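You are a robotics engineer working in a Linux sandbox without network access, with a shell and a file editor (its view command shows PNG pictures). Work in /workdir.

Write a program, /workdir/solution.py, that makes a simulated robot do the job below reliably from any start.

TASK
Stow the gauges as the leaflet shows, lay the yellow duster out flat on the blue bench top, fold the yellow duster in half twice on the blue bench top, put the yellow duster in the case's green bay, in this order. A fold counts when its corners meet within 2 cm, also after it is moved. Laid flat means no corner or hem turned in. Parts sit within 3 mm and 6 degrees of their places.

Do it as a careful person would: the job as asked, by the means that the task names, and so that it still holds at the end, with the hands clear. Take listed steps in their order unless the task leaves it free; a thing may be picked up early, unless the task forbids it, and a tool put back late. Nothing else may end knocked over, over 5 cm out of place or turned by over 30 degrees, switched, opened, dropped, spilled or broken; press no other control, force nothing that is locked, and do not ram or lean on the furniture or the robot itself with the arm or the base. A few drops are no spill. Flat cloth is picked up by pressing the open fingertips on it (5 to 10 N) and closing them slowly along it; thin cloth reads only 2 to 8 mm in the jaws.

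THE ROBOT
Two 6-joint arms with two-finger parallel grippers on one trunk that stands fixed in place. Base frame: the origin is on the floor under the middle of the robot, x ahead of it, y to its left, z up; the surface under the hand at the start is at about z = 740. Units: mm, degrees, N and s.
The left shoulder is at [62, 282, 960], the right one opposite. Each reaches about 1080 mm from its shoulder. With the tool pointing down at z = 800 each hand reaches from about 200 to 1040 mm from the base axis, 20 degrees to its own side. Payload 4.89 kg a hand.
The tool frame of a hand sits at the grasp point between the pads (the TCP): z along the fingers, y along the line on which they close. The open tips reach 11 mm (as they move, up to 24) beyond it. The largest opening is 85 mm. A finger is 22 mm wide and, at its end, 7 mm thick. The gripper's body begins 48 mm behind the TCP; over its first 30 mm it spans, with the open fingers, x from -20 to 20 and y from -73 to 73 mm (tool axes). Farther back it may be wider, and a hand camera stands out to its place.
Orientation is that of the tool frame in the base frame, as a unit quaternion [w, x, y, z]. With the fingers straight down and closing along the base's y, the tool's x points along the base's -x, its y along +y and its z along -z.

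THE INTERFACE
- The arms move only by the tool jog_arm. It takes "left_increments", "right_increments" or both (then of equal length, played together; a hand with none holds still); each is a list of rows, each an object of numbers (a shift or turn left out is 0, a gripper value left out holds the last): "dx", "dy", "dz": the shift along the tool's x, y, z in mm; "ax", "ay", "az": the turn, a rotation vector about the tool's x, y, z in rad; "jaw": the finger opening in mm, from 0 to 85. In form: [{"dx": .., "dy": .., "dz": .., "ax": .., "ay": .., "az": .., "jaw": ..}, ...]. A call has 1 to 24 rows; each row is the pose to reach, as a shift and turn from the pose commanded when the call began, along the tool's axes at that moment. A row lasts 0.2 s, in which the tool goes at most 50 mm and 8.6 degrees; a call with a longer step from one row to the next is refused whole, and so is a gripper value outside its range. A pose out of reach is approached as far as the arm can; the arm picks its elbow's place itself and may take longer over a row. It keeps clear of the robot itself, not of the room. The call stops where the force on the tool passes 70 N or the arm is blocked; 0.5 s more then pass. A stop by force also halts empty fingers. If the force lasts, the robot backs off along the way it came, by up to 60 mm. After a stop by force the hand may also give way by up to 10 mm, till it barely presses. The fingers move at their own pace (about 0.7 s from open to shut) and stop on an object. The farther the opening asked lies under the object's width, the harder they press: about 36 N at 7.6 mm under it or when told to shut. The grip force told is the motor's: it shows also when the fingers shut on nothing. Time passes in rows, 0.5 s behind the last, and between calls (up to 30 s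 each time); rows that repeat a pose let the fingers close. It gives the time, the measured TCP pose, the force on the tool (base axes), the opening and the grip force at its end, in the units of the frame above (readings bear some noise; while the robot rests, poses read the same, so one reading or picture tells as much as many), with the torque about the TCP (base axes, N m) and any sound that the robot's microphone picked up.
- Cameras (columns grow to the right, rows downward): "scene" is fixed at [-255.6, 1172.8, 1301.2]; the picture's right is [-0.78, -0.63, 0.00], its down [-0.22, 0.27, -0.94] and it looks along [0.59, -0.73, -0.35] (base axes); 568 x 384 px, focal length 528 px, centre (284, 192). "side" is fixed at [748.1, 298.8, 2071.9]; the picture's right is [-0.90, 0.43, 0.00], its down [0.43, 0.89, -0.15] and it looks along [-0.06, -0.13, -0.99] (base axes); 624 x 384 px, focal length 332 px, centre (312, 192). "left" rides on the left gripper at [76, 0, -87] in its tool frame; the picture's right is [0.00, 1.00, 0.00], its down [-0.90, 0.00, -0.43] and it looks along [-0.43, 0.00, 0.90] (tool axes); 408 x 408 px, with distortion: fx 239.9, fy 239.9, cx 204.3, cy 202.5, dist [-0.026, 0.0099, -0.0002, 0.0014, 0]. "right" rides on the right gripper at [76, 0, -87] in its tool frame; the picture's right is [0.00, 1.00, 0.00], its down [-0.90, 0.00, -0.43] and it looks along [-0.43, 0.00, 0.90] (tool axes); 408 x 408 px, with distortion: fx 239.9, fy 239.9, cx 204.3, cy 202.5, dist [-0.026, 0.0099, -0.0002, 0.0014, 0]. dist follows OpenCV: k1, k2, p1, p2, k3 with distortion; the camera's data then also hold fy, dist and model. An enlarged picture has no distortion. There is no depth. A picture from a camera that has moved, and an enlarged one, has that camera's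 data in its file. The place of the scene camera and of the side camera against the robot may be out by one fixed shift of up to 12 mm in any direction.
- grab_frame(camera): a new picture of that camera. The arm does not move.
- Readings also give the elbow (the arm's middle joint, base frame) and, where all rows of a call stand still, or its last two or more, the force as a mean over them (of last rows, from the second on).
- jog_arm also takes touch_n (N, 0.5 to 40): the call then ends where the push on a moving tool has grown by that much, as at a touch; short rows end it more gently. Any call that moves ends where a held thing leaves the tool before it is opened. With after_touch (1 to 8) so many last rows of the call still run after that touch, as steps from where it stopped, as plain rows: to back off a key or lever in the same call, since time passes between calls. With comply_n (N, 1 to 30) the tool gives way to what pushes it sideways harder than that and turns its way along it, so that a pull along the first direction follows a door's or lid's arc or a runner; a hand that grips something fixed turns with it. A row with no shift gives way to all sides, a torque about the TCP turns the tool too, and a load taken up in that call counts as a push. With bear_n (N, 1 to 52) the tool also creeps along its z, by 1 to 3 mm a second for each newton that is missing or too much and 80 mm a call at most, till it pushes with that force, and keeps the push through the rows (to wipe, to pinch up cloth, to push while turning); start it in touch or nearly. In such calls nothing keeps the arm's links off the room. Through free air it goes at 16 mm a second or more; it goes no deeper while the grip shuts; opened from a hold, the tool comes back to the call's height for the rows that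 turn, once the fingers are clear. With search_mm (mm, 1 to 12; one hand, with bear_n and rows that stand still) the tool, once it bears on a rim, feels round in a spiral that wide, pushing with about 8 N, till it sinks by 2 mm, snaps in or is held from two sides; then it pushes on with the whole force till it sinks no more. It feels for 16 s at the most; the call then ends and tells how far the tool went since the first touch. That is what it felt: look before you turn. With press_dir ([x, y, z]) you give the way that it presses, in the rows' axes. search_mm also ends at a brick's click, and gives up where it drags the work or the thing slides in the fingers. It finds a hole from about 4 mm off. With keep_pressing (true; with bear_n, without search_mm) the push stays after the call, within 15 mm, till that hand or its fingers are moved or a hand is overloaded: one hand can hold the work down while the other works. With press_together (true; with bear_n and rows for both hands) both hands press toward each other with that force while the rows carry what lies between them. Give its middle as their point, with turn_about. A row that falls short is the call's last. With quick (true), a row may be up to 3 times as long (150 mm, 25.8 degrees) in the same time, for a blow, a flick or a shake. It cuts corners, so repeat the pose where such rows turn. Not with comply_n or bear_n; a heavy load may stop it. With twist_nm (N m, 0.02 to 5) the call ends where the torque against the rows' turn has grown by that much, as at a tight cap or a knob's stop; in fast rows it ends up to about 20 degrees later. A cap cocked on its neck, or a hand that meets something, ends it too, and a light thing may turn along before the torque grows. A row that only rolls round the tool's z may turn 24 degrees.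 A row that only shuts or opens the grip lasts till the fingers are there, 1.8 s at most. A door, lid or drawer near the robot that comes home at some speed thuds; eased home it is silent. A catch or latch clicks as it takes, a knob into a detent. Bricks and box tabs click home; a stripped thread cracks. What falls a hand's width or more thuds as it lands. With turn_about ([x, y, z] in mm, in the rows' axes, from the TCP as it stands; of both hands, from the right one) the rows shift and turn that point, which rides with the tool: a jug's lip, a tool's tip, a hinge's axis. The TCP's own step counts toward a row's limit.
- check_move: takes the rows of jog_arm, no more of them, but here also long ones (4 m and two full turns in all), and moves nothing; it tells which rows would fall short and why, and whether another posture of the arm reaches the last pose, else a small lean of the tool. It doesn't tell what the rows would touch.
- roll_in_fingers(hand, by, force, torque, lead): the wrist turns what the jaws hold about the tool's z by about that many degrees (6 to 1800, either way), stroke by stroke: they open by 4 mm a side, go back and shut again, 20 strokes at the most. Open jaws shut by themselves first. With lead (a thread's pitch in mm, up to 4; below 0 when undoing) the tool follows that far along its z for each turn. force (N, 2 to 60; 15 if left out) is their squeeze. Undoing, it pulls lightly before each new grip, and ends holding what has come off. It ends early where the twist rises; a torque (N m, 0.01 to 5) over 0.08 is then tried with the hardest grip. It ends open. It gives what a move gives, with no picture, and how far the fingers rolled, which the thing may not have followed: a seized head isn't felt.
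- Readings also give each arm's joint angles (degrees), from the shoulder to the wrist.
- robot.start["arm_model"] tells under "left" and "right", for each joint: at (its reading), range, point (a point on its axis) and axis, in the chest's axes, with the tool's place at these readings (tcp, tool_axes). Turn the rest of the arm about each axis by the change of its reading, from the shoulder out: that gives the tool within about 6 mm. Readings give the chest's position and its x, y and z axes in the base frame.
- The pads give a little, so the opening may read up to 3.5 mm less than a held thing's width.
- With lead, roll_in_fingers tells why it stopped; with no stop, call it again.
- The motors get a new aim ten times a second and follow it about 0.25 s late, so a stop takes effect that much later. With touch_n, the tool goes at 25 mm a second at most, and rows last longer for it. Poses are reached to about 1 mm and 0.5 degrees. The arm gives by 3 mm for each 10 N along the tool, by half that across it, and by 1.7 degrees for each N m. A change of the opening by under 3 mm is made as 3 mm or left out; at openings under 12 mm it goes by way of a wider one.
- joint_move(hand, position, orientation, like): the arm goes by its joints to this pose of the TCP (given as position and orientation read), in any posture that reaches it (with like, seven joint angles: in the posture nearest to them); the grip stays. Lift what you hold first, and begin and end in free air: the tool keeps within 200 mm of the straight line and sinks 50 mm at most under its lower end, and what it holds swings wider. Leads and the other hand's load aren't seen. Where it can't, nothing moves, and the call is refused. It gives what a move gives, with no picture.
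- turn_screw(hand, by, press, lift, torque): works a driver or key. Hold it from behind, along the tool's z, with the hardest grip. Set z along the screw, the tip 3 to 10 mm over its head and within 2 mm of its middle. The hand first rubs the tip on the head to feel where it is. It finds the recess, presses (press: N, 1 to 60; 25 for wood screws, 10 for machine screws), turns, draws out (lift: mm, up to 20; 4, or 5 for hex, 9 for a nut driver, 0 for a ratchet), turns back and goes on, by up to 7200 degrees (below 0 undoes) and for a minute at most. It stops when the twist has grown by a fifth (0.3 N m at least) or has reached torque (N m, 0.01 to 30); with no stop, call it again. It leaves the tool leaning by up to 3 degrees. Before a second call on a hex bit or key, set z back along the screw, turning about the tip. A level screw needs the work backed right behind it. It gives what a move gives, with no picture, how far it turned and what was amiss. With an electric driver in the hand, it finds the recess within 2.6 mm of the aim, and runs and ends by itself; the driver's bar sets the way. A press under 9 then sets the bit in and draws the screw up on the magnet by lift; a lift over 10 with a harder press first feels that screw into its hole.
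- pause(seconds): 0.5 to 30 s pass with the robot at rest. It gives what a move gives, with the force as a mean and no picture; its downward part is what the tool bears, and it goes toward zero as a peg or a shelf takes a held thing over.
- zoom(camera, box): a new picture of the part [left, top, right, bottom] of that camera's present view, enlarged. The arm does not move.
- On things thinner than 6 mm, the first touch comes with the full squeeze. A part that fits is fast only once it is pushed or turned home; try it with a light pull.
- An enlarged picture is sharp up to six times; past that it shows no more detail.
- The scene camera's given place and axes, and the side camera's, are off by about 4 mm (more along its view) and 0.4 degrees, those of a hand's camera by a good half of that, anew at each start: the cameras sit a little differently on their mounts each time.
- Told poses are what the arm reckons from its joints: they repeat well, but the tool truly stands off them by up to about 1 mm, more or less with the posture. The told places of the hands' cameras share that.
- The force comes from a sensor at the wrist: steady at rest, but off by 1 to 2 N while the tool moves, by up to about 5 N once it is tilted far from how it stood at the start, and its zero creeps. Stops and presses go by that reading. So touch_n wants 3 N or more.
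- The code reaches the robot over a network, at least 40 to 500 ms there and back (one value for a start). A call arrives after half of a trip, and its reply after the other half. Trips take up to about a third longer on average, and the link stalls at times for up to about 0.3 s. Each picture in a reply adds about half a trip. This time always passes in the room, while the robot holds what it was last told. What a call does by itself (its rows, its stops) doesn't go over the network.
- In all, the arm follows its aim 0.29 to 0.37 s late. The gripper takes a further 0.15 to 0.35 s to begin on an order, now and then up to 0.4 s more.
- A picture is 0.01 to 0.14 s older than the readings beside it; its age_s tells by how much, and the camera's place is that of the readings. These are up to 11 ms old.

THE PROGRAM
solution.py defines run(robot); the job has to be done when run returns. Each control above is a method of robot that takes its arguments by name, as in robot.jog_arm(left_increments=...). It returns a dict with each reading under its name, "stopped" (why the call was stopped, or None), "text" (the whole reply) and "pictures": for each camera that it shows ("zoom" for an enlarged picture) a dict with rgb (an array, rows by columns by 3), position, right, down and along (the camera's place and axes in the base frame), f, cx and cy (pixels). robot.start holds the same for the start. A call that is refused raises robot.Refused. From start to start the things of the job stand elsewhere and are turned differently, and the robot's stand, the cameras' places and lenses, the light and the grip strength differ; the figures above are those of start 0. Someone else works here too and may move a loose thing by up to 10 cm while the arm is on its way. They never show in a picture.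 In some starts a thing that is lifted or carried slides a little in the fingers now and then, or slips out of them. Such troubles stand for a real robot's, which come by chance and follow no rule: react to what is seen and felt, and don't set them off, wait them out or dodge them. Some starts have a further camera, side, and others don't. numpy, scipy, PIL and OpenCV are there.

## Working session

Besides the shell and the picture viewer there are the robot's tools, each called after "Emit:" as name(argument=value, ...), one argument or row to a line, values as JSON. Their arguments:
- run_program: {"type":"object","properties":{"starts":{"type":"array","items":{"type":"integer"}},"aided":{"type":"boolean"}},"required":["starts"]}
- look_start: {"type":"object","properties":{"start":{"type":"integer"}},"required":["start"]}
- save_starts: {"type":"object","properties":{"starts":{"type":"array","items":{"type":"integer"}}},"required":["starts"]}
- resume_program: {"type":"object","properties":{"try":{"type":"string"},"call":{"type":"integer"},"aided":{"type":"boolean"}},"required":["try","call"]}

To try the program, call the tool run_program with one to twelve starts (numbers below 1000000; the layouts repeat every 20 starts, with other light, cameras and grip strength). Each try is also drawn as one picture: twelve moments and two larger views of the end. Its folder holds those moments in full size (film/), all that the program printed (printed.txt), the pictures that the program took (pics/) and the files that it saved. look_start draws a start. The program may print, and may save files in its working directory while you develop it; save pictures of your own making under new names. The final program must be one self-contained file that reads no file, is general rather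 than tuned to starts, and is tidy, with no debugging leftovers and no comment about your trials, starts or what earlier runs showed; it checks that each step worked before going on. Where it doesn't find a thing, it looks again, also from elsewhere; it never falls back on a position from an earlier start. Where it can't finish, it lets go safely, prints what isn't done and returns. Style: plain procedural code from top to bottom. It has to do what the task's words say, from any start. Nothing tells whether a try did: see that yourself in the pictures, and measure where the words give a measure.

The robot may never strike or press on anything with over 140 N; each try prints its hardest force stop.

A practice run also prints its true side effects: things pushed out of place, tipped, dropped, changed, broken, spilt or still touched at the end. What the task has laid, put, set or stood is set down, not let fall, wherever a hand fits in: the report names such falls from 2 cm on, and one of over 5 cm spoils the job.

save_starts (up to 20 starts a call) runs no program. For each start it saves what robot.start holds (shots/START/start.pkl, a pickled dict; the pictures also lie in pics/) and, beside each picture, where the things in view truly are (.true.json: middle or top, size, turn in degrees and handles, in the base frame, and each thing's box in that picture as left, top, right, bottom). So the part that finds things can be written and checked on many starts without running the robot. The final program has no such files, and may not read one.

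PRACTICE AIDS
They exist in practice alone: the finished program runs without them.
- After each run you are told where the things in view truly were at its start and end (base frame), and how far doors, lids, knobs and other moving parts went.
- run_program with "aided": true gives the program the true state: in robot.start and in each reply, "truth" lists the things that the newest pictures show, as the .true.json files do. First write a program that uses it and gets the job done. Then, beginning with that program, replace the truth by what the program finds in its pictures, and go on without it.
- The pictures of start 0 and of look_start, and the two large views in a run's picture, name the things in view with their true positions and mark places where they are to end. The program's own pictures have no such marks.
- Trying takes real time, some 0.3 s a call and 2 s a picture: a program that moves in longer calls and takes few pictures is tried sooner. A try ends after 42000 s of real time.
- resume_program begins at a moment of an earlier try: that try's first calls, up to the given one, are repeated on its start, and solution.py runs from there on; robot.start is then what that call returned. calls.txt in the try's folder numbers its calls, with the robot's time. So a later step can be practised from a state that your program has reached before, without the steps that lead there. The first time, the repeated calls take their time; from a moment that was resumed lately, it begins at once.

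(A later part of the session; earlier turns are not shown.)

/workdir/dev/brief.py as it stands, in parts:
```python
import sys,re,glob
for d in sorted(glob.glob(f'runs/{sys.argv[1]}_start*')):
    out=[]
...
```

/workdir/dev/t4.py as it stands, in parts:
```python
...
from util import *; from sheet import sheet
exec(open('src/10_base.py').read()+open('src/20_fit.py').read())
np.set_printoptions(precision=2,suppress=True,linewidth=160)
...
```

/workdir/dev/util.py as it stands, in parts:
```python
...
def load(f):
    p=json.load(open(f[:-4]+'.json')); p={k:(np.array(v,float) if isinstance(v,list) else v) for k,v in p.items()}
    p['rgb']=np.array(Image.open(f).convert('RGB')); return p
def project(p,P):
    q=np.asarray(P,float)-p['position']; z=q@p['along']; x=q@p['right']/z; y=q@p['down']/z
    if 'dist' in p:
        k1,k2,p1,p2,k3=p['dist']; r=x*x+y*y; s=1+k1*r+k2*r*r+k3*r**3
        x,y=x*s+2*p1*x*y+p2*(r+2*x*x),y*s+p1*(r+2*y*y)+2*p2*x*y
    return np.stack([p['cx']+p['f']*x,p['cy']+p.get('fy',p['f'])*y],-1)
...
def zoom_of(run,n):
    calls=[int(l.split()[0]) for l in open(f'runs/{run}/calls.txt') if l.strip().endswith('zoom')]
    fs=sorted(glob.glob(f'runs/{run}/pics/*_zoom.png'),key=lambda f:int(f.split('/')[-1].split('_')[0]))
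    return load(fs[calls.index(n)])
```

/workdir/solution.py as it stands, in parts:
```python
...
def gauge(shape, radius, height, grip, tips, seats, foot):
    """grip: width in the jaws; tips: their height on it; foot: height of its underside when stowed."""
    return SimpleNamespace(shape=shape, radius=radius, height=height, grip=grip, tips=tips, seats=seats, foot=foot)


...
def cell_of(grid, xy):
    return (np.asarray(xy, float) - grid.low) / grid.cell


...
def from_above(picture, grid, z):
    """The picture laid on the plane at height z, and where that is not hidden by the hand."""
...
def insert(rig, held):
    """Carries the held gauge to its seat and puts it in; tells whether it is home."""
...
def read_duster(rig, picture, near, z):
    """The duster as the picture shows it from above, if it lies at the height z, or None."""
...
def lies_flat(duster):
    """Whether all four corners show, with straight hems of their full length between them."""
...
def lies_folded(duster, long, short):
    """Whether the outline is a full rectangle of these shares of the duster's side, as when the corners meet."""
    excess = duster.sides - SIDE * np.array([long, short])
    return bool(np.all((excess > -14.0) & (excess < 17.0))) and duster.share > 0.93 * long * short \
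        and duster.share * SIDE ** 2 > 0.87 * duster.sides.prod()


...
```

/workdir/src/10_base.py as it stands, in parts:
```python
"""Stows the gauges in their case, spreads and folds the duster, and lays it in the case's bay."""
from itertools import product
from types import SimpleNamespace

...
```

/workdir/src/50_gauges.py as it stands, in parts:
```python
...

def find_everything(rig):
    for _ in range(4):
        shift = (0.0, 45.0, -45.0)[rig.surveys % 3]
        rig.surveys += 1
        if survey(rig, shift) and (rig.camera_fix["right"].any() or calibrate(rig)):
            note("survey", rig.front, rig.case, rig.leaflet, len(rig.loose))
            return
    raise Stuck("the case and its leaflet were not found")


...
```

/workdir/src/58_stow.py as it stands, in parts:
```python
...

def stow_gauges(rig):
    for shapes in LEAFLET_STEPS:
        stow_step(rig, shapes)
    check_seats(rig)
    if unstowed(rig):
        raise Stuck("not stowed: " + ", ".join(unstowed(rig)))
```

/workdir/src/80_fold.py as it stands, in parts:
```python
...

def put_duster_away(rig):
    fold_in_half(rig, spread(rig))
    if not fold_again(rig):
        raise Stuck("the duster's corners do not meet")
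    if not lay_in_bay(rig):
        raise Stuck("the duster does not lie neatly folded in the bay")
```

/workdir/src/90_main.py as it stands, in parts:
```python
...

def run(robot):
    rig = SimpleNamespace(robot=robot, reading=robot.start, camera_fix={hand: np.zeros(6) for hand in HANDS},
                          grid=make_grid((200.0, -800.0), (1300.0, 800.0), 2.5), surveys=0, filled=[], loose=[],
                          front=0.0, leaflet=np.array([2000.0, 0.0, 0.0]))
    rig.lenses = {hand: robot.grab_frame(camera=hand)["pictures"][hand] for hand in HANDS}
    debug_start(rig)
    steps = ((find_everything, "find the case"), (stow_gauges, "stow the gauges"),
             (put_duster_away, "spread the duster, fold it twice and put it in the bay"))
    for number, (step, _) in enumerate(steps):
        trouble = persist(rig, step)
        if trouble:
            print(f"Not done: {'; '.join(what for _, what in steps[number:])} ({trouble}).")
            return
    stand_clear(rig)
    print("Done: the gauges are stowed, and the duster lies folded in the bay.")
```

View /workdir/v/a.png

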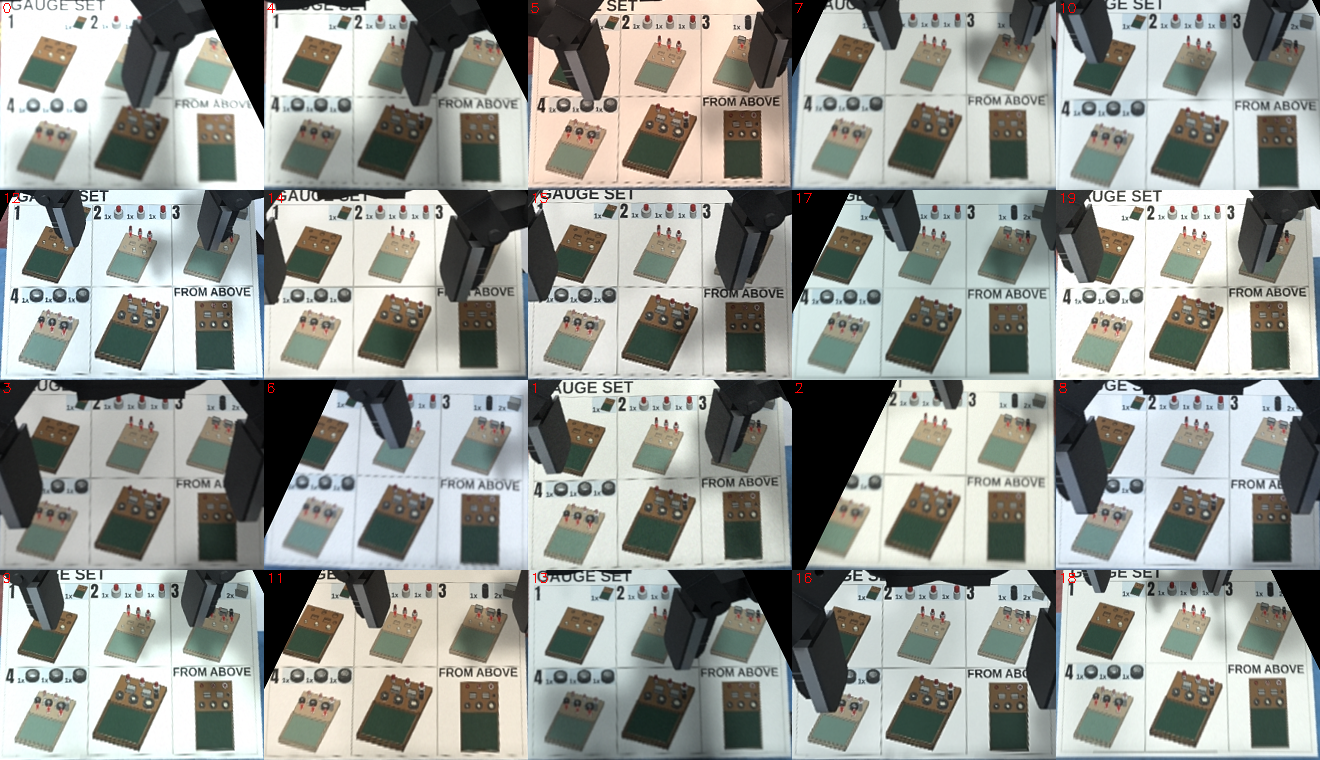

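```bash
cd /workdir && python3 - <<'E'
def sub(f,a,b):
    f='src/'+f; s=open(f).read(); assert s.count(a)==1,(f,a,s.count(a)); open(f,'w').write(s.replace(a,b))
sub('90_main.py','''def run(robot):
''','''def run(robot):
    """The rig carries the robot, its latest reading and all that has been seen; till seen, the leaflet is far off."""
''')
sub('10_base.py','''"""Stows the gauges in their case, spreads and folds the duster, and lays it in the case's bay."""''','''"""Stows the gauges in their case, spreads and folds the duster, and lays it in the case's bay.

Everything is found in the pictures of the hands' cameras. Lengths are in mm and angles in degrees."""''')
sub('80_fold.py','''def put_duster_away(rig):
''','''def put_duster_away(rig):
    """Lays the duster flat, folds it twice and puts it in the bay; each stage first looks at the last one's work."""
''')
sub('58_stow.py','''def stow_gauges(rig):
''','''def stow_gauges(rig):
    """Goes through the leaflet's steps, and looks whether every seat then holds its gauge."""
''')
sub('50_gauges.py','''def find_everything(rig):
''','''def find_everything(rig):
    """Surveys the bench, from other points of view each time, till the case and the leaflet are found."""
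''')
E
cp -r src dev/src_065; python3 dev/final.py; grep -n -i -E "note\(|show|snap|debug|truth|open\(|import |trial|start [0-9]" solution.py | grep -v '"""' ; grep -n "#" solution.py | cut -c1-130; python3 - <<'E'
import re
s=open('/workdir/solution.py').read()
print([m.start() for m in re.finditer(r'\n\n\n\n',s)], [s[:m.start()].count('\n') for m in re.finditer(r'[^\n]\n\n?(def |# ---)',s)])
E
tail -52 solution.py
```

```text
unused: set()
long lines 0 max 120 lines 1853
4:from itertools import product
5:from types import SimpleNamespace
7:import cv2
8:import numpy as np
9:from scipy import ndimage
10:from scipy.optimize import least_squares
11:from scipy.spatial.transform import Rotation
330:        def misses(trial):
332:                                   for (picture, outline), (edges, normals, _) in zip(views_of(trial), targets)])
813:    shown = unhidden(rig, picture, case_outline(rig.filled), rig.case, below_tcp)
814:    if len(shown) < 50:
816:    _, pose = search(picture, edge_field(picture, 1.3), lambda pose: placed(shown, pose), rig.case, span, 1.0,
818:    pose, share = refine([picture], lambda pose: [(picture, placed(shown, pose))], pose)
26:# ---------------------------------------------------------------- geometry
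70:# ---------------------------------------------------------------- moving
188:# ---------------------------------------------------------------- pictures
228:# ---------------------------------------------------------------- fitting edge models
229:# An outline is an array of rows [x, y, z, tangent x, y, z] in the frame of its thing.
341:# ---------------------------------------------------------------- the things of the job
342:# The case's frame: origin on the bench under its middle, x toward the pockets, y to the left.
460:# ---------------------------------------------------------------- views from above
563:# ---------------------------------------------------------------- finding things
722:# ---------------------------------------------------------------- keeping clear
796:# ---------------------------------------------------------------- handling standing gauges
1080:# ---------------------------------------------------------------- gauges that have fallen
1081:# A fallen gauge's pose is its middle and its axes, the lie.
1243:# ---------------------------------------------------------------- following the leaflet
1303:# ---------------------------------------------------------------- the duster's outline
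1426:# ---------------------------------------------------------------- spreading the duster
1627:# ---------------------------------------------------------------- folding the duster and putting it away
1628:# A hold gives each hand its place to the left of the hold's middle and its axes; the jaws close along x.
1629:# Positive tilt leans the wrists toward +x; yaw turns the whole hold about the vertical.
1814:# ---------------------------------------------------------------- the job
[] [25, 69, 187, 228, 562, 721, 1242, 1813]
    off_middle = np.abs((packet.outline - on_case(rig, BAY_MIDDLE)) @ spin(UP, rig.case[2])[:2, :2]).max()
    return lies_folded(packet, 0.5, 0.5) and off_middle < BAY_HALF + 6.0


def put_duster_away(rig):
    """Lays the duster flat, folds it twice and puts it in the bay; each stage first looks at the last one's work."""
    fold_in_half(rig, spread(rig))
    if not fold_again(rig):
        raise Stuck("the duster's corners do not meet")
    if not lay_in_bay(rig):
        raise Stuck("the duster does not lie neatly folded in the bay")


# ---------------------------------------------------------------- the job

def stand_clear(rig):
    """Sets down what the hands still hold, and takes them out of the way."""
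    rig.reading = rig.robot.pause(seconds=0.5)
    busy = [hand for hand in HANDS if gripping(rig, hand)]
    if busy:
        put_down(rig, busy)
    for hand in HANDS:
        park(rig, hand)


def persist(rig, step):
    """Does the step, and begins it anew after a setback; gives the last setback if it never got through."""
    for _ in range(4):
        try:
            step(rig)
            return None
        except Exception as setback:
            trouble = str(setback) or repr(setback)
            stand_clear(rig)
    return trouble


def run(robot):
    """The rig carries the robot, its latest reading and all that has been seen; till seen, the leaflet is far off."""
    rig = SimpleNamespace(robot=robot, reading=robot.start, camera_fix={hand: np.zeros(6) for hand in HANDS},
                          grid=make_grid((200.0, -800.0), (1300.0, 800.0), 2.5), surveys=0, filled=[], loose=[],
                          front=0.0, leaflet=np.array([2000.0, 0.0, 0.0]))
    rig.lenses = {hand: robot.grab_frame(camera=hand)["pictures"][hand] for hand in HANDS}
    steps = ((find_everything, "find the case"), (stow_gauges, "stow the gauges"),
             (put_duster_away, "spread the duster, fold it twice and put it in the bay"))
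    for number, (step, _) in enumerate(steps):
        trouble = persist(rig, step)
        if trouble:
            print(f"Not done: {'; '.join(what for _, what in steps[number:])} ({trouble}).")
            return
    stand_clear(rig)
    print("Done: the gauges are stowed, and the duster lies folded in the bay.")
```

Emit:
run_program(
  starts=[300,301,302,303,304,305,306,307,308,309,310,311],
)

```text
start 300: the program ran to its end; ended at 663 s after 359 calls; force stops 0; side effects: none; picture: runs/065_start300/film.png
truly, at the start (base frame, mm): small setting ring middle [951.0, -281.0, 748.0], turned 18.0 degrees; small master plug middle [671.0, 99.0, 762.0], turned -42.0 degrees; middle setting ring middle [690.0, -266.0, 748.0], turned 68.0 degrees; middle master plug middle [533.0, 42.0, 762.0], turned -50.0 degrees; large setting ring middle [712.0, -359.0, 748.0], turned -179.0 degrees; large master plug middle [598.0, 218.0, 762.0], turned -51.0 degrees; small vee block middle [839.0, 69.0, 755.0], turned -6.0 degrees; small vee block middle [755.0, 74.0, 755.0], turned 121.0 degrees; cylinder square middle [672.0, 142.0, 763.0], turned 0.0 degrees; yellow duster middle [698.0, 438.0, 754.0], its own corners [[749.0, 485.0, 742.0], [801.0, 394.0, 763.0], [651.0, 297.0, 741.0], [611.0, 515.0, 741.0]], 42% lying open; blue bench top top [800.0, 90.0, 740.0], turned -90.0 degrees; case's green bay top [593.0, -120.0, 750.0], turned -90.0 degrees; wooden case middle [665.0, -120.0, 757.0], turned -90.0 degrees
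truly, at the end (base frame, mm): small setting ring middle [717.0, -56.0, 770.0], turned -12.0 degrees; small master plug middle [812.0, -58.0, 772.0], turned 36.0 degrees; middle setting ring middle [717.0, -116.0, 770.0], turned 99.0 degrees; middle master plug middle [812.0, -120.0, 772.0], turned -49.0 degrees; large setting ring middle [717.0, -182.0, 770.0], turned -179.0 degrees; large master plug middle [812.0, -182.0, 772.0], turned -47.0 degrees; small vee block middle [766.0, -86.0, 765.0], turned 89.0 degrees; small vee block middle [767.0, -154.0, 765.0], turned 90.0 degrees; cylinder square middle [766.0, -198.0, 773.0], turned 1.0 degrees; yellow duster middle [596.0, -115.0, 754.0], its own corners [[658.0, -187.0, 753.0], [662.0, -185.0, 753.0], [664.0, -186.0, 751.0], [659.0, -178.0, 756.0]], 27% lying open; blue bench top top [800.0, 90.0, 740.0], turned -90.0 degrees; case's green bay top [594.0, -120.0, 750.0], turned -90.0 degrees
Done: the gauges are stowed, and the duster lies folded in the bay.

start 301: the program ran to its end; ended at 696 s after 344 calls; force stops 0; side effects: none; picture: runs/065_start301/film.png
truly, at the start (base frame, mm): small setting ring middle [655.0, -383.0, 748.0], turned -154.0 degrees; small master plug middle [743.0, 149.0, 762.0], turned 161.0 degrees; middle setting ring middle [679.0, -455.0, 748.0], turned -64.0 degrees; middle master plug middle [913.0, 96.0, 762.0], turned 76.0 degrees; large setting ring middle [489.0, -413.0, 748.0], turned -6.0 degrees; large master plug middle [811.0, 34.0, 762.0], turned 84.0 degrees; small vee block middle [533.0, -46.0, 755.0], turned 147.0 degrees; small vee block middle [760.0, 55.0, 755.0], turned 105.0 degrees; cylinder square middle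 [567.0, 4.0, 763.0], turned -180.0 degrees; yellow duster middle [581.0, 346.0, 760.0], its own corners [[599.0, 399.0, 742.0], [627.0, 311.0, 749.0], [590.0, 206.0, 741.0], [548.0, 397.0, 741.0]], 32% lying open; blue bench top top [750.0, -10.0, 740.0], turned -90.0 degrees; case's green bay top [544.0, -220.0, 750.0], turned -90.0 degrees; wooden case middle [615.0, -220.0, 757.0], turned -90.0 degrees
truly, at the end (base frame, mm): small setting ring middle [667.0, -156.0, 770.0], turned -154.0 degrees; small master plug middle [763.0, -158.0, 772.0], turned 160.0 degrees; middle setting ring middle [668.0, -216.0, 770.0], turned -31.0 degrees; middle master plug middle [762.0, -220.0, 772.0], turned 109.0 degrees; large setting ring middle [668.0, -282.0, 770.0], turned -7.0 degrees; large master plug middle [762.0, -282.0, 772.0], turned 84.0 degrees; small vee block middle [717.0, -186.0, 765.0], turned 90.0 degrees; small vee block middle [717.0, -254.0, 765.0], turned 90.0 degrees; cylinder square middle [717.0, -298.0, 773.0], turned 165.0 degrees; yellow duster middle [546.0, -217.0, 754.0], its own corners [[607.0, -287.0, 752.0], [609.0, -285.0, 751.0], [608.0, -289.0, 755.0], [607.0, -293.0, 753.0]], 27% lying open; blue bench top top [750.0, -10.0, 740.0], turned -90.0 degrees; case's green bay top [544.0, -220.0, 750.0], turned -90.0 degrees; wooden case middle [615.0, -220.0, 757.0], turned -90.0 degrees
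Done: the gauges are stowed, and the duster lies folded in the bay.

start 302: the program ran to its end; ended at 675 s after 341 calls; force stops 0; side effects: none; picture: runs/065_start302/film.png
truly, at the start (base frame, mm): small setting ring middle [357.0, -471.0, 748.0], turned 126.0 degrees; small master plug middle [652.0, -37.0, 762.0], turned -32.0 degrees; middle setting ring middle [677.0, -417.0, 748.0], turned -143.0 degrees; middle master plug middle [782.0, 44.0, 762.0], turned 101.0 degrees; large setting ring middle [460.0, -417.0, 748.0], turned -4.0 degrees; large master plug middle [658.0, 90.0, 762.0], turned -133.0 degrees; small vee block middle [746.0, -66.0, 755.0], turned -91.0 degrees; small vee block middle [555.0, -51.0, 755.0], turned 112.0 degrees; cylinder square middle [484.0, -98.0, 763.0], turned 71.0 degrees; yellow duster middle [455.0, 289.0, 756.0], its own corners [[487.0, 356.0, 741.0], [539.0, 242.0, 749.0], [470.0, 154.0, 741.0], [343.0, 365.0, 741.0]], 42% lying open; blue bench top top [650.0, -60.0, 740.0], turned -90.0 degrees; case's green bay top [443.0, -270.0, 750.0], turned -90.0 degrees; wooden case middle [515.0, -270.0, 757.0], turned -90.0 degrees; leaflet middle [881.0, -286.0, 873.0], turned -89.0 degrees
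truly, at the end (base frame, mm): small setting ring middle [567.0, -206.0, 770.0], turned 125.0 degrees; small master plug middle [662.0, -208.0, 772.0], turned -32.0 degrees; middle setting ring middle [567.0, -266.0, 770.0], turned -114.0 degrees; middle master plug middle [662.0, -270.0, 772.0], turned 101.0 degrees; large setting ring middle [567.0, -332.0, 770.0], turned 40.0 degrees; large master plug middle [662.0, -332.0, 772.0], turned -133.0 degrees; small vee block middle [616.0, -236.0, 765.0], turned -90.0 degrees; small vee block middle [616.0, -304.0, 765.0], turned 90.0 degrees; cylinder square middle [616.0, -348.0, 773.0], turned 70.0 degrees; yellow duster middle [445.0, -262.0, 754.0], its own corners [[510.0, -332.0, 753.0], [507.0, -327.0, 751.0], [504.0, -334.0, 756.0], [504.0, -335.0, 754.0]], 27% lying open; blue bench top top [650.0, -60.0, 740.0], turned -90.0 degrees; case's green bay top [444.0, -270.0, 750.0], turned -90.0 degrees; wooden case middle [515.0, -270.0, 757.0], turned -90.0 degrees
Done: the gauges are stowed, and the duster lies folded in the bay.

start 303: the program ran to its end; ended at 890 s after 491 calls; force stops 0; side effects: none; picture: runs/065_start303/film.png
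truly, at the start (base frame, mm): small setting ring middle [886.0, -508.0, 748.0], turned -129.0 degrees; small master plug middle [924.0, 7.0, 762.0], turned 84.0 degrees; middle setting ring middle [767.0, -399.0, 748.0], turned 41.0 degrees; middle master plug middle [755.0, -51.0, 762.0], turned -165.0 degrees; large setting ring middle [917.0, -386.0, 748.0], turned -139.0 degrees; large master plug middle [585.0, 101.0, 762.0], turned 139.0 degrees; small vee block middle [878.0, 87.0, 755.0], turned 28.0 degrees; small vee block middle [847.0, 3.0, 755.0], turned 30.0 degrees; cylinder square middle [652.0, -16.0, 763.0], turned 32.0 degrees; yellow duster middle [685.0, 361.0, 757.0], its own corners [[695.0, 430.0, 741.0], [768.0, 355.0, 751.0], [741.0, 236.0, 741.0], [610.0, 389.0, 741.0]], 34% lying open; blue bench top top [850.0, -10.0, 740.0], turned -90.0 degrees; case's green bay top [656.0, -227.0, 750.0], turned -90.0 degrees; wooden case middle [728.0, -226.0, 757.0], turned -90.0 degrees
truly, at the end (base frame, mm): small setting ring middle [780.0, -161.0, 770.0], turned -124.0 degrees; small master plug middle [875.0, -163.0, 772.0], turned 86.0 degrees; middle setting ring middle [780.0, -221.0, 770.0], turned 41.0 degrees; middle master plug middle [876.0, -224.0, 772.0], turned -161.0 degrees; large setting ring middle [782.0, -287.0, 770.0], turned -139.0 degrees; large master plug middle [877.0, -286.0, 772.0], turned 137.0 degrees; small vee block middle [830.0, -259.0, 765.0], turned -90.0 degrees; small vee block middle [829.0, -191.0, 765.0], turned -90.0 degrees; cylinder square middle [831.0, -303.0, 773.0], turned 32.0 degrees; yellow duster middle [658.0, -221.0, 754.0], its own corners [[718.0, -294.0, 752.0], [720.0, -288.0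, 751.0], [725.0, -287.0, 755.0], [722.0, -294.0, 755.0]], 28% lying open; blue bench top top [850.0, -10.0, 740.0], turned -90.0 degrees; case's green bay top [657.0, -227.0, 750.0], turned -89.0 degrees
Done: the gauges are stowed, and the duster lies folded in the bay.

start 304: the program ran to its end; ended at 610 s after 304 calls; force stops 0; side effects: none; picture: runs/065_start304/film.png
truly, at the start (base frame, mm): small setting ring middle [580.0, -391.0, 748.0], turned 80.0 degrees; small master plug middle [671.0, 78.0, 762.0], turned -5.0 degrees; middle setting ring middle [750.0, -312.0, 748.0], turned -102.0 degrees; middle master plug middle [713.0, 3.0, 762.0], turned 23.0 degrees; large setting ring middle [733.0, -388.0, 748.0], turned -25.0 degrees; large master plug middle [804.0, 79.0, 762.0], turned -121.0 degrees; small vee block middle [648.0, 4.0, 755.0], turned 168.0 degrees; small vee block middle [584.0, 21.0, 755.0], turned -154.0 degrees; cylinder square middle [830.0, -87.0, 763.0], turned -147.0 degrees; yellow duster middle [634.0, 384.0, 757.0], its own corners [[671.0, 438.0, 743.0], [717.0, 382.0, 761.0], [628.0, 259.0, 741.0], [541.0, 448.0, 741.0]], 38% lying open; blue bench top top [800.0, 40.0, 740.0], turned -90.0 degrees; case's green bay top [554.0, -160.0, 750.0], turned -88.0 degrees; wooden case middle [625.0, -157.0, 757.0], turned -88.0 degrees
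truly, at the end (base frame, mm): small setting ring middle [675.0, -91.0, 770.0], turned 79.0 degrees; small master plug middle [769.0, -89.0, 772.0], turned -5.0 degrees; middle setting ring middle [677.0, -151.0, 770.0], turned -103.0 degrees; middle master plug middle [772.0, -151.0, 772.0], turned 23.0 degrees; large setting ring middle [679.0, -217.0, 770.0], turned -56.0 degrees; large master plug middle [775.0, -213.0, 772.0], turned -120.0 degrees; small vee block middle [725.0, -119.0, 765.0], turned 92.0 degrees; small vee block middle [728.0, -187.0, 765.0], turned -88.0 degrees; cylinder square middle [729.0, -231.0, 773.0], turned -147.0 degrees; yellow duster middle [555.0, -156.0, 754.0], its own corners [[619.0, -227.0, 751.0], [623.0, -221.0, 751.0], [622.0, -219.0, 754.0], [620.0, -225.0, 753.0]], 27% lying open; blue bench top top [800.0, 40.0, 740.0], turned -90.0 degrees; case's green bay top [554.0, -160.0, 750.0], turned -88.0 degrees
Done: the gauges are stowed, and the duster lies folded in the bay.

start 305: the program ran to its end; ended at 864 s after 411 calls; force stops 0; side effects: none; picture: runs/065_start305/film.png
truly, at the start (base frame, mm): small setting ring middle [612.0, -496.0, 748.0], turned 178.0 degrees; small master plug middle [646.0, -29.0, 762.0], turned -142.0 degrees; middle setting ring middle [712.0, -432.0, 748.0], turned -172.0 degrees; middle master plug middle [758.0, -10.0, 762.0], turned -21.0 degrees; large setting ring middle [953.0, -418.0, 748.0], turned 62.0 degrees; large master plug middle [559.0, -118.0, 762.0], turned -87.0 degrees; small vee block middle [832.0, 42.0, 755.0], turned 144.0 degrees; small vee block middle [666.0, -135.0, 755.0], turned 162.0 degrees; cylinder square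 middle [799.0, -21.0, 763.0], turned 84.0 degrees; yellow duster middle [695.0, 292.0, 754.0], its own corners [[732.0, 368.0, 741.0], [775.0, 257.0, 757.0], [696.0, 136.0, 741.0], [574.0, 354.0, 741.0]], 44% lying open; blue bench top top [800.0, -60.0, 740.0], turned -90.0 degrees; case's green bay top [594.0, -270.0, 750.0], turned -90.0 degrees; wooden case middle [665.0, -270.0, 757.0], turned -90.0 degrees
truly, at the end (base frame, mm): small setting ring middle [717.0, -206.0, 770.0], turned 178.0 degrees; small master plug middle [811.0, -208.0, 772.0], turned -110.0 degrees; middle setting ring middle [717.0, -266.0, 770.0], turned -172.0 degrees; middle master plug middle [812.0, -270.0, 772.0], turned -6.0 degrees; large setting ring middle [717.0, -332.0, 770.0], turned 61.0 degrees; large master plug middle [812.0, -332.0, 772.0], turned -89.0 degrees; small vee block middle [766.0, -304.0, 765.0], turned 90.0 degrees; small vee block middle [765.0, -236.0, 765.0], turned -90.0 degrees; cylinder square middle [766.0, -348.0, 773.0], turned 84.0 degrees; yellow duster middle [593.0, -266.0, 754.0], its own corners [[657.0, -336.0, 754.0], [661.0, -334.0, 751.0], [658.0, -331.0, 756.0], [654.0, -339.0, 755.0]], 28% lying open; blue bench top top [800.0, -60.0, 740.0], turned -90.0 degrees; case's green bay top [593.0, -270.0, 750.0], turned -90.0 degrees; wooden case middle [665.0, -270.0, 757.0], turned -90.0 degrees
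Done: the gauges are stowed, and the duster lies folded in the bay.

start 306: the program ran to its end; ended at 509 s after 290 calls; force stops 0; side effects: none; picture: runs/065_start306/film.png
truly, at the start (base frame, mm): small setting ring middle [756.0, -338.0, 748.0], turned -141.0 degrees; small master plug middle [690.0, 47.0, 762.0], turned 13.0 degrees; middle setting ring middle [591.0, -418.0, 748.0], turned -70.0 degrees; middle master plug middle [766.0, 48.0, 762.0], turned 90.0 degrees; large setting ring middle [851.0, -337.0, 748.0], turned -168.0 degrees; large master plug middle [568.0, 29.0, 762.0], turned -10.0 degrees; small vee block middle [626.0, 14.0, 755.0], turned 18.0 degrees; small vee block middle [656.0, 128.0, 755.0], turned -72.0 degrees; cylinder square middle [688.0, 181.0, 763.0], turned 135.0 degrees; yellow duster middle [630.0, 411.0, 754.0], its own corners [[686.0, 475.0, 741.0], [710.0, 356.0, 746.0], [607.0, 268.0, 741.0], [510.0, 503.0, 741.0]], 45% lying open; blue bench top top [750.0, 40.0, 740.0], turned -90.0 degrees; case's green bay top [570.0, -160.0, 750.0], turned -88.0 degrees; wooden case middle [641.0, -157.0, 757.0], turned -88.0 degrees
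truly, at the end (base frame, mm): small setting ring middle [690.0, -90.0, 770.0], turned -143.0 degrees; small master plug middle [785.0, -88.0, 772.0], turned 13.0 degrees; middle setting ring middle [693.0, -150.0, 770.0], turned -71.0 degrees; middle master plug middle [788.0, -150.0, 772.0], turned 90.0 degrees; large setting ring middle [696.0, -216.0, 770.0], turned -168.0 degrees; large master plug middle [790.0, -212.0, 772.0], turned -10.0 degrees; small vee block middle [740.0, -118.0, 765.0], turned 93.0 degrees; small vee block middle [743.0, -186.0, 765.0], turned -87.0 degrees; cylinder square middle [745.0, -230.0, 773.0], turned 120.0 degrees; yellow duster middle [569.0, -157.0, 754.0], its own corners [[637.0, -221.0, 762.0], [638.0, -229.0, 754.0], [637.0, -221.0, 753.0], [637.0, -216.0, 751.0]], 26% lying open; blue bench top top [750.0, 40.0, 740.0], turned -90.0 degrees; case's green bay top [569.0, -160.0, 750.0], turned -87.0 degrees
Done: the gauges are stowed, and the duster lies folded in the bay.

start 307: the program ran to its end; ended at 650 s after 305 calls; force stops 0; side effects: none; picture: runs/065_start307/film.png
truly, at the start (base frame, mm): small setting ring middle [747.0, -319.0, 748.0], turned -34.0 degrees; small master plug middle [623.0, 27.0, 762.0], turned 44.0 degrees; middle setting ring middle [523.0, -291.0, 748.0], turned 146.0 degrees; middle master plug middle [775.0, -108.0, 762.0], turned 130.0 degrees; large setting ring middle [755.0, -400.0, 748.0], turned 124.0 degrees; large master plug middle [577.0, 229.0, 762.0], turned 86.0 degrees; small vee block middle [460.0, 34.0, 755.0], turned 128.0 degrees; small vee block middle [664.0, 265.0, 755.0], turned -129.0 degrees; cylinder square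 middle [640.0, 184.0, 763.0], turned -170.0 degrees; yellow duster middle [537.0, 424.0, 759.0], its own corners [[580.0, 470.0, 741.0], [623.0, 381.0, 753.0], [520.0, 304.0, 741.0], [494.0, 476.0, 741.0]], 33% lying open; blue bench top top [700.0, 90.0, 740.0], turned -90.0 degrees; case's green bay top [493.0, -120.0, 750.0], turned -90.0 degrees; wooden case middle [565.0, -120.0, 757.0], turned -90.0 degrees; leaflet middle [913.0, -78.0, 873.0], turned -92.0 degrees
truly, at the end (base frame, mm): small setting ring middle [617.0, -56.0, 770.0], turned -34.0 degrees; small master plug middle [712.0, -59.0, 772.0], turned 44.0 degrees; middle setting ring middle [617.0, -116.0, 770.0], turned 146.0 degrees; middle master plug middle [712.0, -120.0, 772.0], turned 130.0 degrees; large setting ring middle [617.0, -182.0, 770.0], turned 153.0 degrees; large master plug middle [711.0, -182.0, 772.0], turned 86.0 degrees; small vee block middle [666.0, -86.0, 765.0], turned 90.0 degrees; small vee block middle [666.0, -154.0, 765.0], turned 90.0 degrees; cylinder square middle [666.0, -198.0, 773.0], turned -170.0 degrees; yellow duster middle [494.0, -116.0, 755.0], its own corners [[555.0, -193.0, 752.0], [560.0, -180.0, 751.0], [561.0, -182.0, 756.0], [561.0, -181.0, 754.0]], 27% lying open; blue bench top top [700.0, 90.0, 740.0], turned -90.0 degrees; case's green bay top [493.0, -120.0, 750.0], turned -90.0 degrees
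Done: the gauges are stowed, and the duster lies folded in the bay.

start 308: the program ran to its end; ended at 654 s after 371 calls; force stops 0; side effects: none; picture: runs/065_start308/film.png
truly, at the start (base frame, mm): small setting ring middle [813.0, -370.0, 748.0], turned 123.0 degrees; small master plug middle [835.0, -59.0, 762.0], turned -40.0 degrees; middle setting ring middle [915.0, -383.0, 748.0], turned -56.0 degrees; middle master plug middle [685.0, -7.0, 762.0], turned -144.0 degrees; large setting ring middle [716.0, -461.0, 748.0], turned -163.0 degrees; large master plug middle [888.0, -82.0, 762.0], turned -124.0 degrees; small vee block middle [623.0, 42.0, 755.0], turned 35.0 degrees; small vee block middle [791.0, 23.0, 755.0], turned 81.0 degrees; cylinder square middle [850.0, 61.0, 763.0], turned 115.0 degrees; yellow duster middle [710.0, 341.0, 754.0], its own corners [[765.0, 385.0, 741.0], [785.0, 282.0, 756.0], [664.0, 205.0, 741.0], [581.0, 411.0, 743.0]], 43% lying open; blue bench top top [850.0, -10.0, 740.0], turned -90.0 degrees; case's green bay top [643.0, -220.0, 750.0], turned -90.0 degrees; wooden case middle [715.0, -220.0, 757.0], turned -90.0 degrees
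truly, at the end (base frame, mm): small setting ring middle [767.0, -156.0, 770.0], turned 169.0 degrees; small master plug middle [862.0, -158.0, 772.0], turned -42.0 degrees; middle setting ring middle [767.0, -216.0, 770.0], turned -56.0 degrees; middle master plug middle [862.0, -220.0, 772.0], turned -144.0 degrees; large setting ring middle [767.0, -283.0, 770.0], turned -163.0 degrees; large master plug middle [862.0, -282.0, 772.0], turned -124.0 degrees; small vee block middle [816.0, -255.0, 765.0], turned 89.0 degrees; small vee block middle [816.0, -186.0, 765.0], turned 90.0 degrees; cylinder square middle [816.0, -298.0, 773.0], turned 113.0 degrees; yellow duster middle [645.0, -219.0, 754.0], its own corners [[709.0, -289.0, 754.0], [704.0, -290.0, 752.0], [707.0, -286.0, 751.0], [711.0, -290.0, 756.0]], 27% lying open; blue bench top top [850.0, -10.0, 740.0], turned -90.0 degrees; case's green bay top [644.0, -220.0, 750.0], turned -90.0 degrees
Done: the gauges are stowed, and the duster lies folded in the bay.

start 309: the program ran to its end; ended at 504 s after 284 calls; force stops 0; side effects: none; picture: runs/065_start309/film.png
truly, at the start (base frame, mm): small setting ring middle [522.0, -381.0, 748.0], turned -94.0 degrees; small master plug middle [782.0, -261.0, 762.0], turned 179.0 degrees; middle setting ring middle [704.0, -77.0, 748.0], turned -78.0 degrees; middle master plug middle [788.0, -60.0, 762.0], turned 43.0 degrees; large setting ring middle [702.0, -403.0, 748.0], turned 41.0 degrees; large master plug middle [621.0, -71.0, 762.0], turned 115.0 degrees; small vee block middle [712.0, 68.0, 755.0], turned 20.0 degrees; small vee block middle [625.0, 64.0, 755.0], turned 123.0 degrees; cylinder square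 middle [507.0, -35.0, 763.0], turned 32.0 degrees; yellow duster middle [632.0, 335.0, 754.0], its own corners [[673.0, 406.0, 741.0], [693.0, 323.0, 748.0], [645.0, 191.0, 741.0], [491.0, 368.0, 741.0]], 43% lying open; blue bench top top [700.0, -10.0, 740.0], turned -90.0 degrees; case's green bay top [494.0, -220.0, 750.0], turned -90.0 degrees; wooden case middle [565.0, -220.0, 757.0], turned -90.0 degrees; leaflet middle [928.0, -141.0, 873.0], turned -91.0 degrees
truly, at the end (base frame, mm): small setting ring middle [617.0, -156.0, 770.0], turned -94.0 degrees; small master plug middle [712.0, -158.0, 772.0], turned 179.0 degrees; middle setting ring middle [617.0, -216.0, 770.0], turned -124.0 degrees; middle master plug middle [712.0, -220.0, 772.0], turned 44.0 degrees; large setting ring middle [617.0, -282.0, 770.0], turned 41.0 degrees; large master plug middle [712.0, -282.0, 772.0], turned 114.0 degrees; small vee block middle [666.0, -254.0, 765.0], turned 90.0 degrees; small vee block middle [666.0, -186.0, 765.0], turned 89.0 degrees; cylinder square middle [666.0, -298.0, 773.0], turned 32.0 degrees; yellow duster middle [494.0, -212.0, 754.0], its own corners [[558.0, -275.0, 754.0], [558.0, -288.0, 753.0], [560.0, -283.0, 751.0], [559.0, -273.0, 756.0]], 27% lying open; blue bench top top [700.0, -10.0, 740.0], turned -90.0 degrees; case's green bay top [493.0, -220.0, 750.0], turned -90.0 degrees; wooden case middle [565.0, -220.0, 757.0], turned -90.0 degrees
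truly, parts that move: bar lathe emergency stop switch slides from 0 (shut) to 12 (open) mm: 0 at the start, 0 to 0 on the way, 0 at the end
Done: the gauges are stowed, and the duster lies folded in the bay.

start 310: the program ran to its end; ended at 724 s after 340 calls; force stops 0; side effects: none; picture: runs/065_start310/film.png
truly, at the start (base frame, mm): small setting ring middle [727.0, -362.0, 748.0], turned -158.0 degrees; small master plug middle [556.0, -84.0, 762.0], turned 21.0 degrees; middle setting ring middle [786.0, -272.0, 748.0], turned -39.0 degrees; middle master plug middle [491.0, -71.0, 762.0], turned -105.0 degrees; large setting ring middle [635.0, -513.0, 748.0], turned 117.0 degrees; large master plug middle [689.0, 90.0, 762.0], turned -153.0 degrees; small vee block middle [774.0, -47.0, 755.0], turned -116.0 degrees; small vee block middle [499.0, 37.0, 755.0], turned -168.0 degrees; cylinder square middle [638.0, -63.0, 763.0], turned -112.0 degrees; yellow duster middle [560.0, 357.0, 754.0], its own corners [[590.0, 425.0, 741.0], [656.0, 367.0, 748.0], [596.0, 218.0, 741.0], [395.0, 365.0, 741.0]], 50% lying open; blue bench top top [700.0, -10.0, 740.0], turned -90.0 degrees; case's green bay top [493.0, -220.0, 750.0], turned -90.0 degrees; wooden case middle [565.0, -220.0, 757.0], turned -90.0 degrees
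truly, at the end (base frame, mm): small setting ring middle [617.0, -156.0, 770.0], turned -113.0 degrees; small master plug middle [712.0, -158.0, 772.0], turned 21.0 degrees; middle setting ring middle [617.0, -216.0, 770.0], turned -38.0 degrees; middle master plug middle [712.0, -220.0, 772.0], turned -100.0 degrees; large setting ring middle [617.0, -282.0, 770.0], turned 117.0 degrees; large master plug middle [712.0, -282.0, 772.0], turned -154.0 degrees; small vee block middle [666.0, -186.0, 765.0], turned -90.0 degrees; small vee block middle [666.0, -254.0, 765.0], turned -90.0 degrees; cylinder square middle [666.0, -298.0, 773.0], turned -112.0 degrees; yellow duster middle [494.0, -219.0, 754.0], its own corners [[558.0, -294.0, 753.0], [560.0, -283.0, 751.0], [552.0, -290.0, 757.0], [553.0, -290.0, 755.0]], 27% lying open; blue bench top top [700.0, -10.0, 740.0], turned -90.0 degrees; case's green bay top [493.0, -220.0, 750.0], turned -90.0 degrees; wooden case middle [565.0, -220.0, 757.0], turned -90.0 degrees
truly, parts that move: bar lathe emergency stop switch slides from 0 (shut) to 12 (open) mm: 0 at the start, 0 to 0 on the way, 0 at the end
Done: the gauges are stowed, and the duster lies folded in the bay.

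start 311: the program ran to its end; ended at 688 s after 352 calls; force stops 0; side effects: none; picture: runs/065_start311/film.png
truly, at the start (base frame, mm): small setting ring middle [696.0, -415.0, 748.0], turned 150.0 degrees; small master plug middle [660.0, 73.0, 762.0], turned -11.0 degrees; middle setting ring middle [858.0, -384.0, 748.0], turned 106.0 degrees; middle master plug middle [773.0, 90.0, 762.0], turned 63.0 degrees; large setting ring middle [428.0, -327.0, 748.0], turned -14.0 degrees; large master plug middle [467.0, -11.0, 762.0], turned -30.0 degrees; small vee block middle [570.0, 213.0, 755.0], turned -82.0 degrees; small vee block middle [777.0, -271.0, 755.0], turned 29.0 degrees; cylinder square middle [691.0, 9.0, 763.0], turned -55.0 degrees; yellow duster middle [597.0, 402.0, 759.0], its own corners [[624.0, 466.0, 741.0], [651.0, 375.0, 747.0], [584.0, 254.0, 741.0], [573.0, 459.0, 741.0]], 34% lying open; blue bench top top [700.0, 40.0, 740.0], turned -90.0 degrees; case's green bay top [493.0, -170.0, 750.0], turned -90.0 degrees; wooden case middle [565.0, -170.0, 757.0], turned -90.0 degrees; leaflet middle [927.0, -43.0, 873.0], turned -88.0 degrees
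truly, at the end (base frame, mm): small setting ring middle [617.0, -106.0, 770.0], turned 149.0 degrees; small master plug middle [712.0, -108.0, 772.0], turned -11.0 degrees; middle setting ring middle [617.0, -166.0, 770.0], turned 106.0 degrees; middle master plug middle [712.0, -170.0, 772.0], turned 64.0 degrees; large setting ring middle [617.0, -232.0, 770.0], turned -14.0 degrees; large master plug middle [712.0, -232.0, 772.0], turned -29.0 degrees; small vee block middle [666.0, -204.0, 765.0], turned -91.0 degrees; small vee block middle [666.0, -136.0, 765.0], turned 90.0 degrees; cylinder square middle [666.0, -248.0, 773.0], turned -55.0 degrees; yellow duster middle [494.0, -165.0, 754.0], its own corners [[559.0, -230.0, 758.0], [558.0, -236.0, 753.0], [561.0, -235.0, 753.0], [561.0, -233.0, 751.0]], 27% lying open; blue bench top top [700.0, 40.0, 740.0], turned -90.0 degrees; case's green bay top [494.0, -170.0, 750.0], turned -90.0 degrees; wooden case middle [565.0, -170.0, 757.0], turned -90.0 degrees
truly, parts that move: bar lathe emergency stop switch slides from 0 (shut) to 12 (open) mm: 0 at the start, 0 to 0 on the way, 0 at the end
Done: the gauges are stowed, and the duster lies folded in the bay.
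```

```bash
cd /workdir; cat > dev/t27.py <<'E'
import sys,glob,re; sys.path.insert(0,'dev')
from util import *
exec(open('solution.py').read())
rows=[]
for run in sorted(glob.glob(f'runs/{sys.argv[1]}_start*')):
    fs=sorted(glob.glob(run+'/pics/*_zoom.png'),key=lambda f:int(f.split('/')[-1].split('_')[0]))
    seq='';tiles={};cloth=[]
    for f in fs:
        p=load(f); h=p['position'][2]-740; 
        if h>285:
            c=(p['position']+p['along']*(h-3)/-p['along'][2])[:2]
            d=read_duster(SimpleNamespace(front=0.,case=np.array([0,-3000.,0])),p,c,743.)
            if d is not None and d.whole:
                k='F' if lies_flat(d) or (len(d.corners)==4 and d.share>.94) else 'S' if lies_folded(d,1,.5) else 'P' if .22<d.share<.33 and d.sides[0]<172 else '.'
                seq+=k; r=int(d.sides[0]*.7); c=np.round(cell_of(d.grid,d.centre)).astype(int)
                im=from_above(p,d.grid,743.)[0][max(c[0]-r,0):c[0]+r,max(c[1]-r,0):c[1]+r][::-1,::-1,::-1]
                im=cv2.resize(im,(108,108),interpolation=cv2.INTER_AREA)
                if k=='F': tiles={'F':im}
                elif k!='.': tiles.setdefault(k,im); tiles['B']=im
        elif abs(h-227)<2.5:
            r=204*(h-20)/-p['along'][2]/p['f']; seq+='i' if 70<r<100 else 'w' if r>=100 else 'r'
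        else: seq+='h' if p['f']>490 and h<235 else 'c'
    print(run[-3:],len(glob.glob(run+'/pics/*_left.png'))//6,seq)
    col=np.vstack([tiles.get(k,np.zeros((108,108,3),np.uint8)) for k in 'FSPB']); cv2.putText(col,run[-3:],(2,10),0,.4,(255,255,255),1); rows.append(col)
cv2.imwrite('v/a.png',np.hstack(rows))
E
python3 dev/t27.py 065
```

```text
300 1 cccihhchcihhcihiiiiriihhcihhcihhcihhciwihihhcihhcihihhcihhcc...FSSPcPP
301 1 cccihihhcrhihhcihhchciwihhcihhcihhcihiwihhcihhcihihhcc...FSSPcPP
302 1 cccihhcihhcihhciwihhcihhcihhcihhcihhcihhcc.........FSSPcP.
303 1 cccirhihhchcihhchcihihhciwihhchcihhcrhihhcihihhcihhcihihhchihhcihhcihhcc........FSSPcPP
304 1 cccihihhcihhcihhcihhcihhcihhcihhcihhciiihhcc..FSSPcPP
305 1 cccihhcihiiiiriihhciiwihhciwiwihihhcihhcihhchcihiiiriihhcihhcihhcihihhcc..FFSSPcPP
306 1 cccihhcihhcihhciwiwihhcihhciiiiiwihhcihhcihhcihhcc.FSSPcPP
307 1 cccihhcihhcihhciwihihhcihhcihhcihhcihhcihhcc....FFSSPcPP
308 1 cccihhcihhchcihhcihihhciwiwihihhcihhchcihhchcihhcihhcihhcihhcc...FSSPcPP
309 1 cccihhcihhcihhciwihhcihhcihhcihhcihhciwihhcc...FSSPcPP
310 1 cccihhciihhcihhciwihhcihhcihhcihhcihhcihhcc.........FSSPcPP
311 1 cccihhcihhcihhciwhririihhcihhcihhcihhcihhcihhcc.........FSSPcPP
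```

View /workdir/v/a.png

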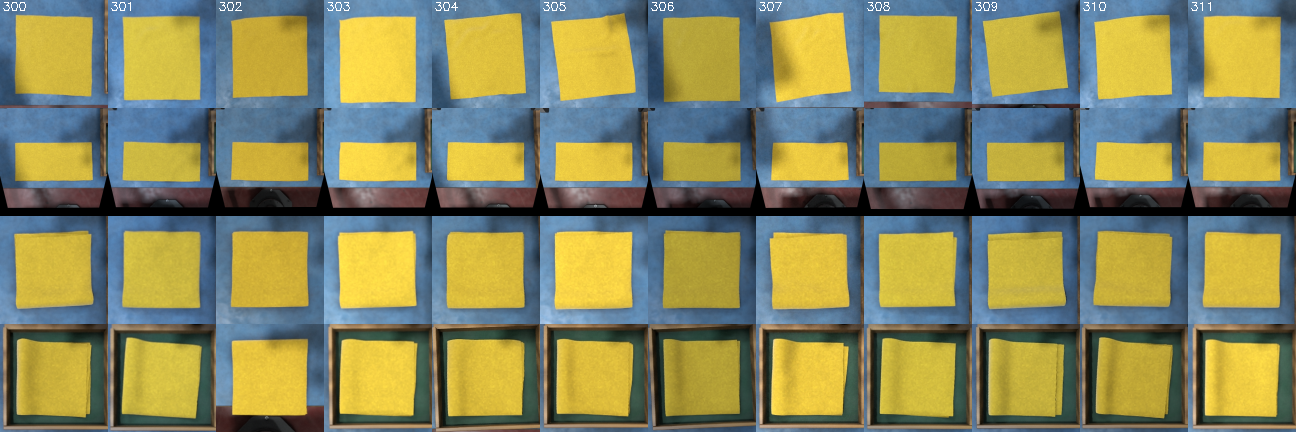

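```bash
cd /workdir && wc -l solution.py && md5sum solution.py && ls dev | head -80 && cat dev/t27.py && ls runs | tail -15
```

```text
1852 solution.py
0b41bcac1f7357e02627ad90d920a90d  solution.py
brief.py
build.sh
c1.py
c_lib.py
cb.sh
collect.py
dbg.py
dl.py
final.py
h_cycle.py
h_drop.py
heaps.py
last.sh
lib0.py
mkres.py
mont.py
r_g.py
res.py
sheet.py
src_051
src_054
src_058
src_062b
src_065
t1.py
t10.py
t2.py
t20.py
t21.py
t22.py
t23.py
t24.py
t25.py
t26.py
t27.py
t3.py
t4.py
t5.py
t6.py
t7.py
t8.py
t9.py
util.py
import sys,glob,re; sys.path.insert(0,'dev')
from util import *
exec(open('solution.py').read())
rows=[]
for run in sorted(glob.glob(f'runs/{sys.argv[1]}_start*')):
    fs=sorted(glob.glob(run+'/pics/*_zoom.png'),key=lambda f:int(f.split('/')[-1].split('_')[0]))
    seq='';tiles={};cloth=[]
    for f in fs:
        p=load(f); h=p['position'][2]-740; 
        if h>285:
            c=(p['position']+p['along']*(h-3)/-p['along'][2])[:2]
            d=read_duster(SimpleNamespace(front=0.,case=np.array([0,-3000.,0])),p,c,743.)
            if d is not None and d.whole:
                k='F' if lies_flat(d) or (len(d.corners)==4 and d.share>.94) else 'S' if lies_folded(d,1,.5) else 'P' if .22<d.share<.33 and d.sides[0]<172 else '.'
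                seq+=k; r=int(d.sides[0]*.7); c=np.round(cell_of(d.grid,d.centre)).astype(int)
                im=from_above(p,d.grid,743.)[0][max(c[0]-r,0):c[0]+r,max(c[1]-r,0):c[1]+r][::-1,::-1,::-1]
                im=cv2.resize(im,(108,108),interpolation=cv2.INTER_AREA)
                if k=='F': tiles={'F':im}
                elif k!='.': tiles.setdefault(k,im); tiles['B']=im
        elif abs(h-227)<2.5:
            r=204*(h-20)/-p['along'][2]/p['f']; seq+='i' if 70<r<100 else 'w' if r>=100 else 'r'
        else: seq+='h' if p['f']>490 and h<235 else 'c'
    print(run[-3:],len(glob.glob(run+'/pics/*_left.png'))//6,seq)
    col=np.vstack([tiles.get(k,np.zeros((108,108,3),np.uint8)) for k in 'FSPB']); cv2.putText(col,run[-3:],(2,10),0,.4,(255,255,255),1); rows.append(col)
cv2.imwrite('v/a.png',np.hstack(rows))
064_start256
064_start258
064_start260
065_start300
065_start301
065_start302
065_start303
065_start304
065_start305
065_start306
065_start307
065_start308
065_start309
065_start310
065_start311
```

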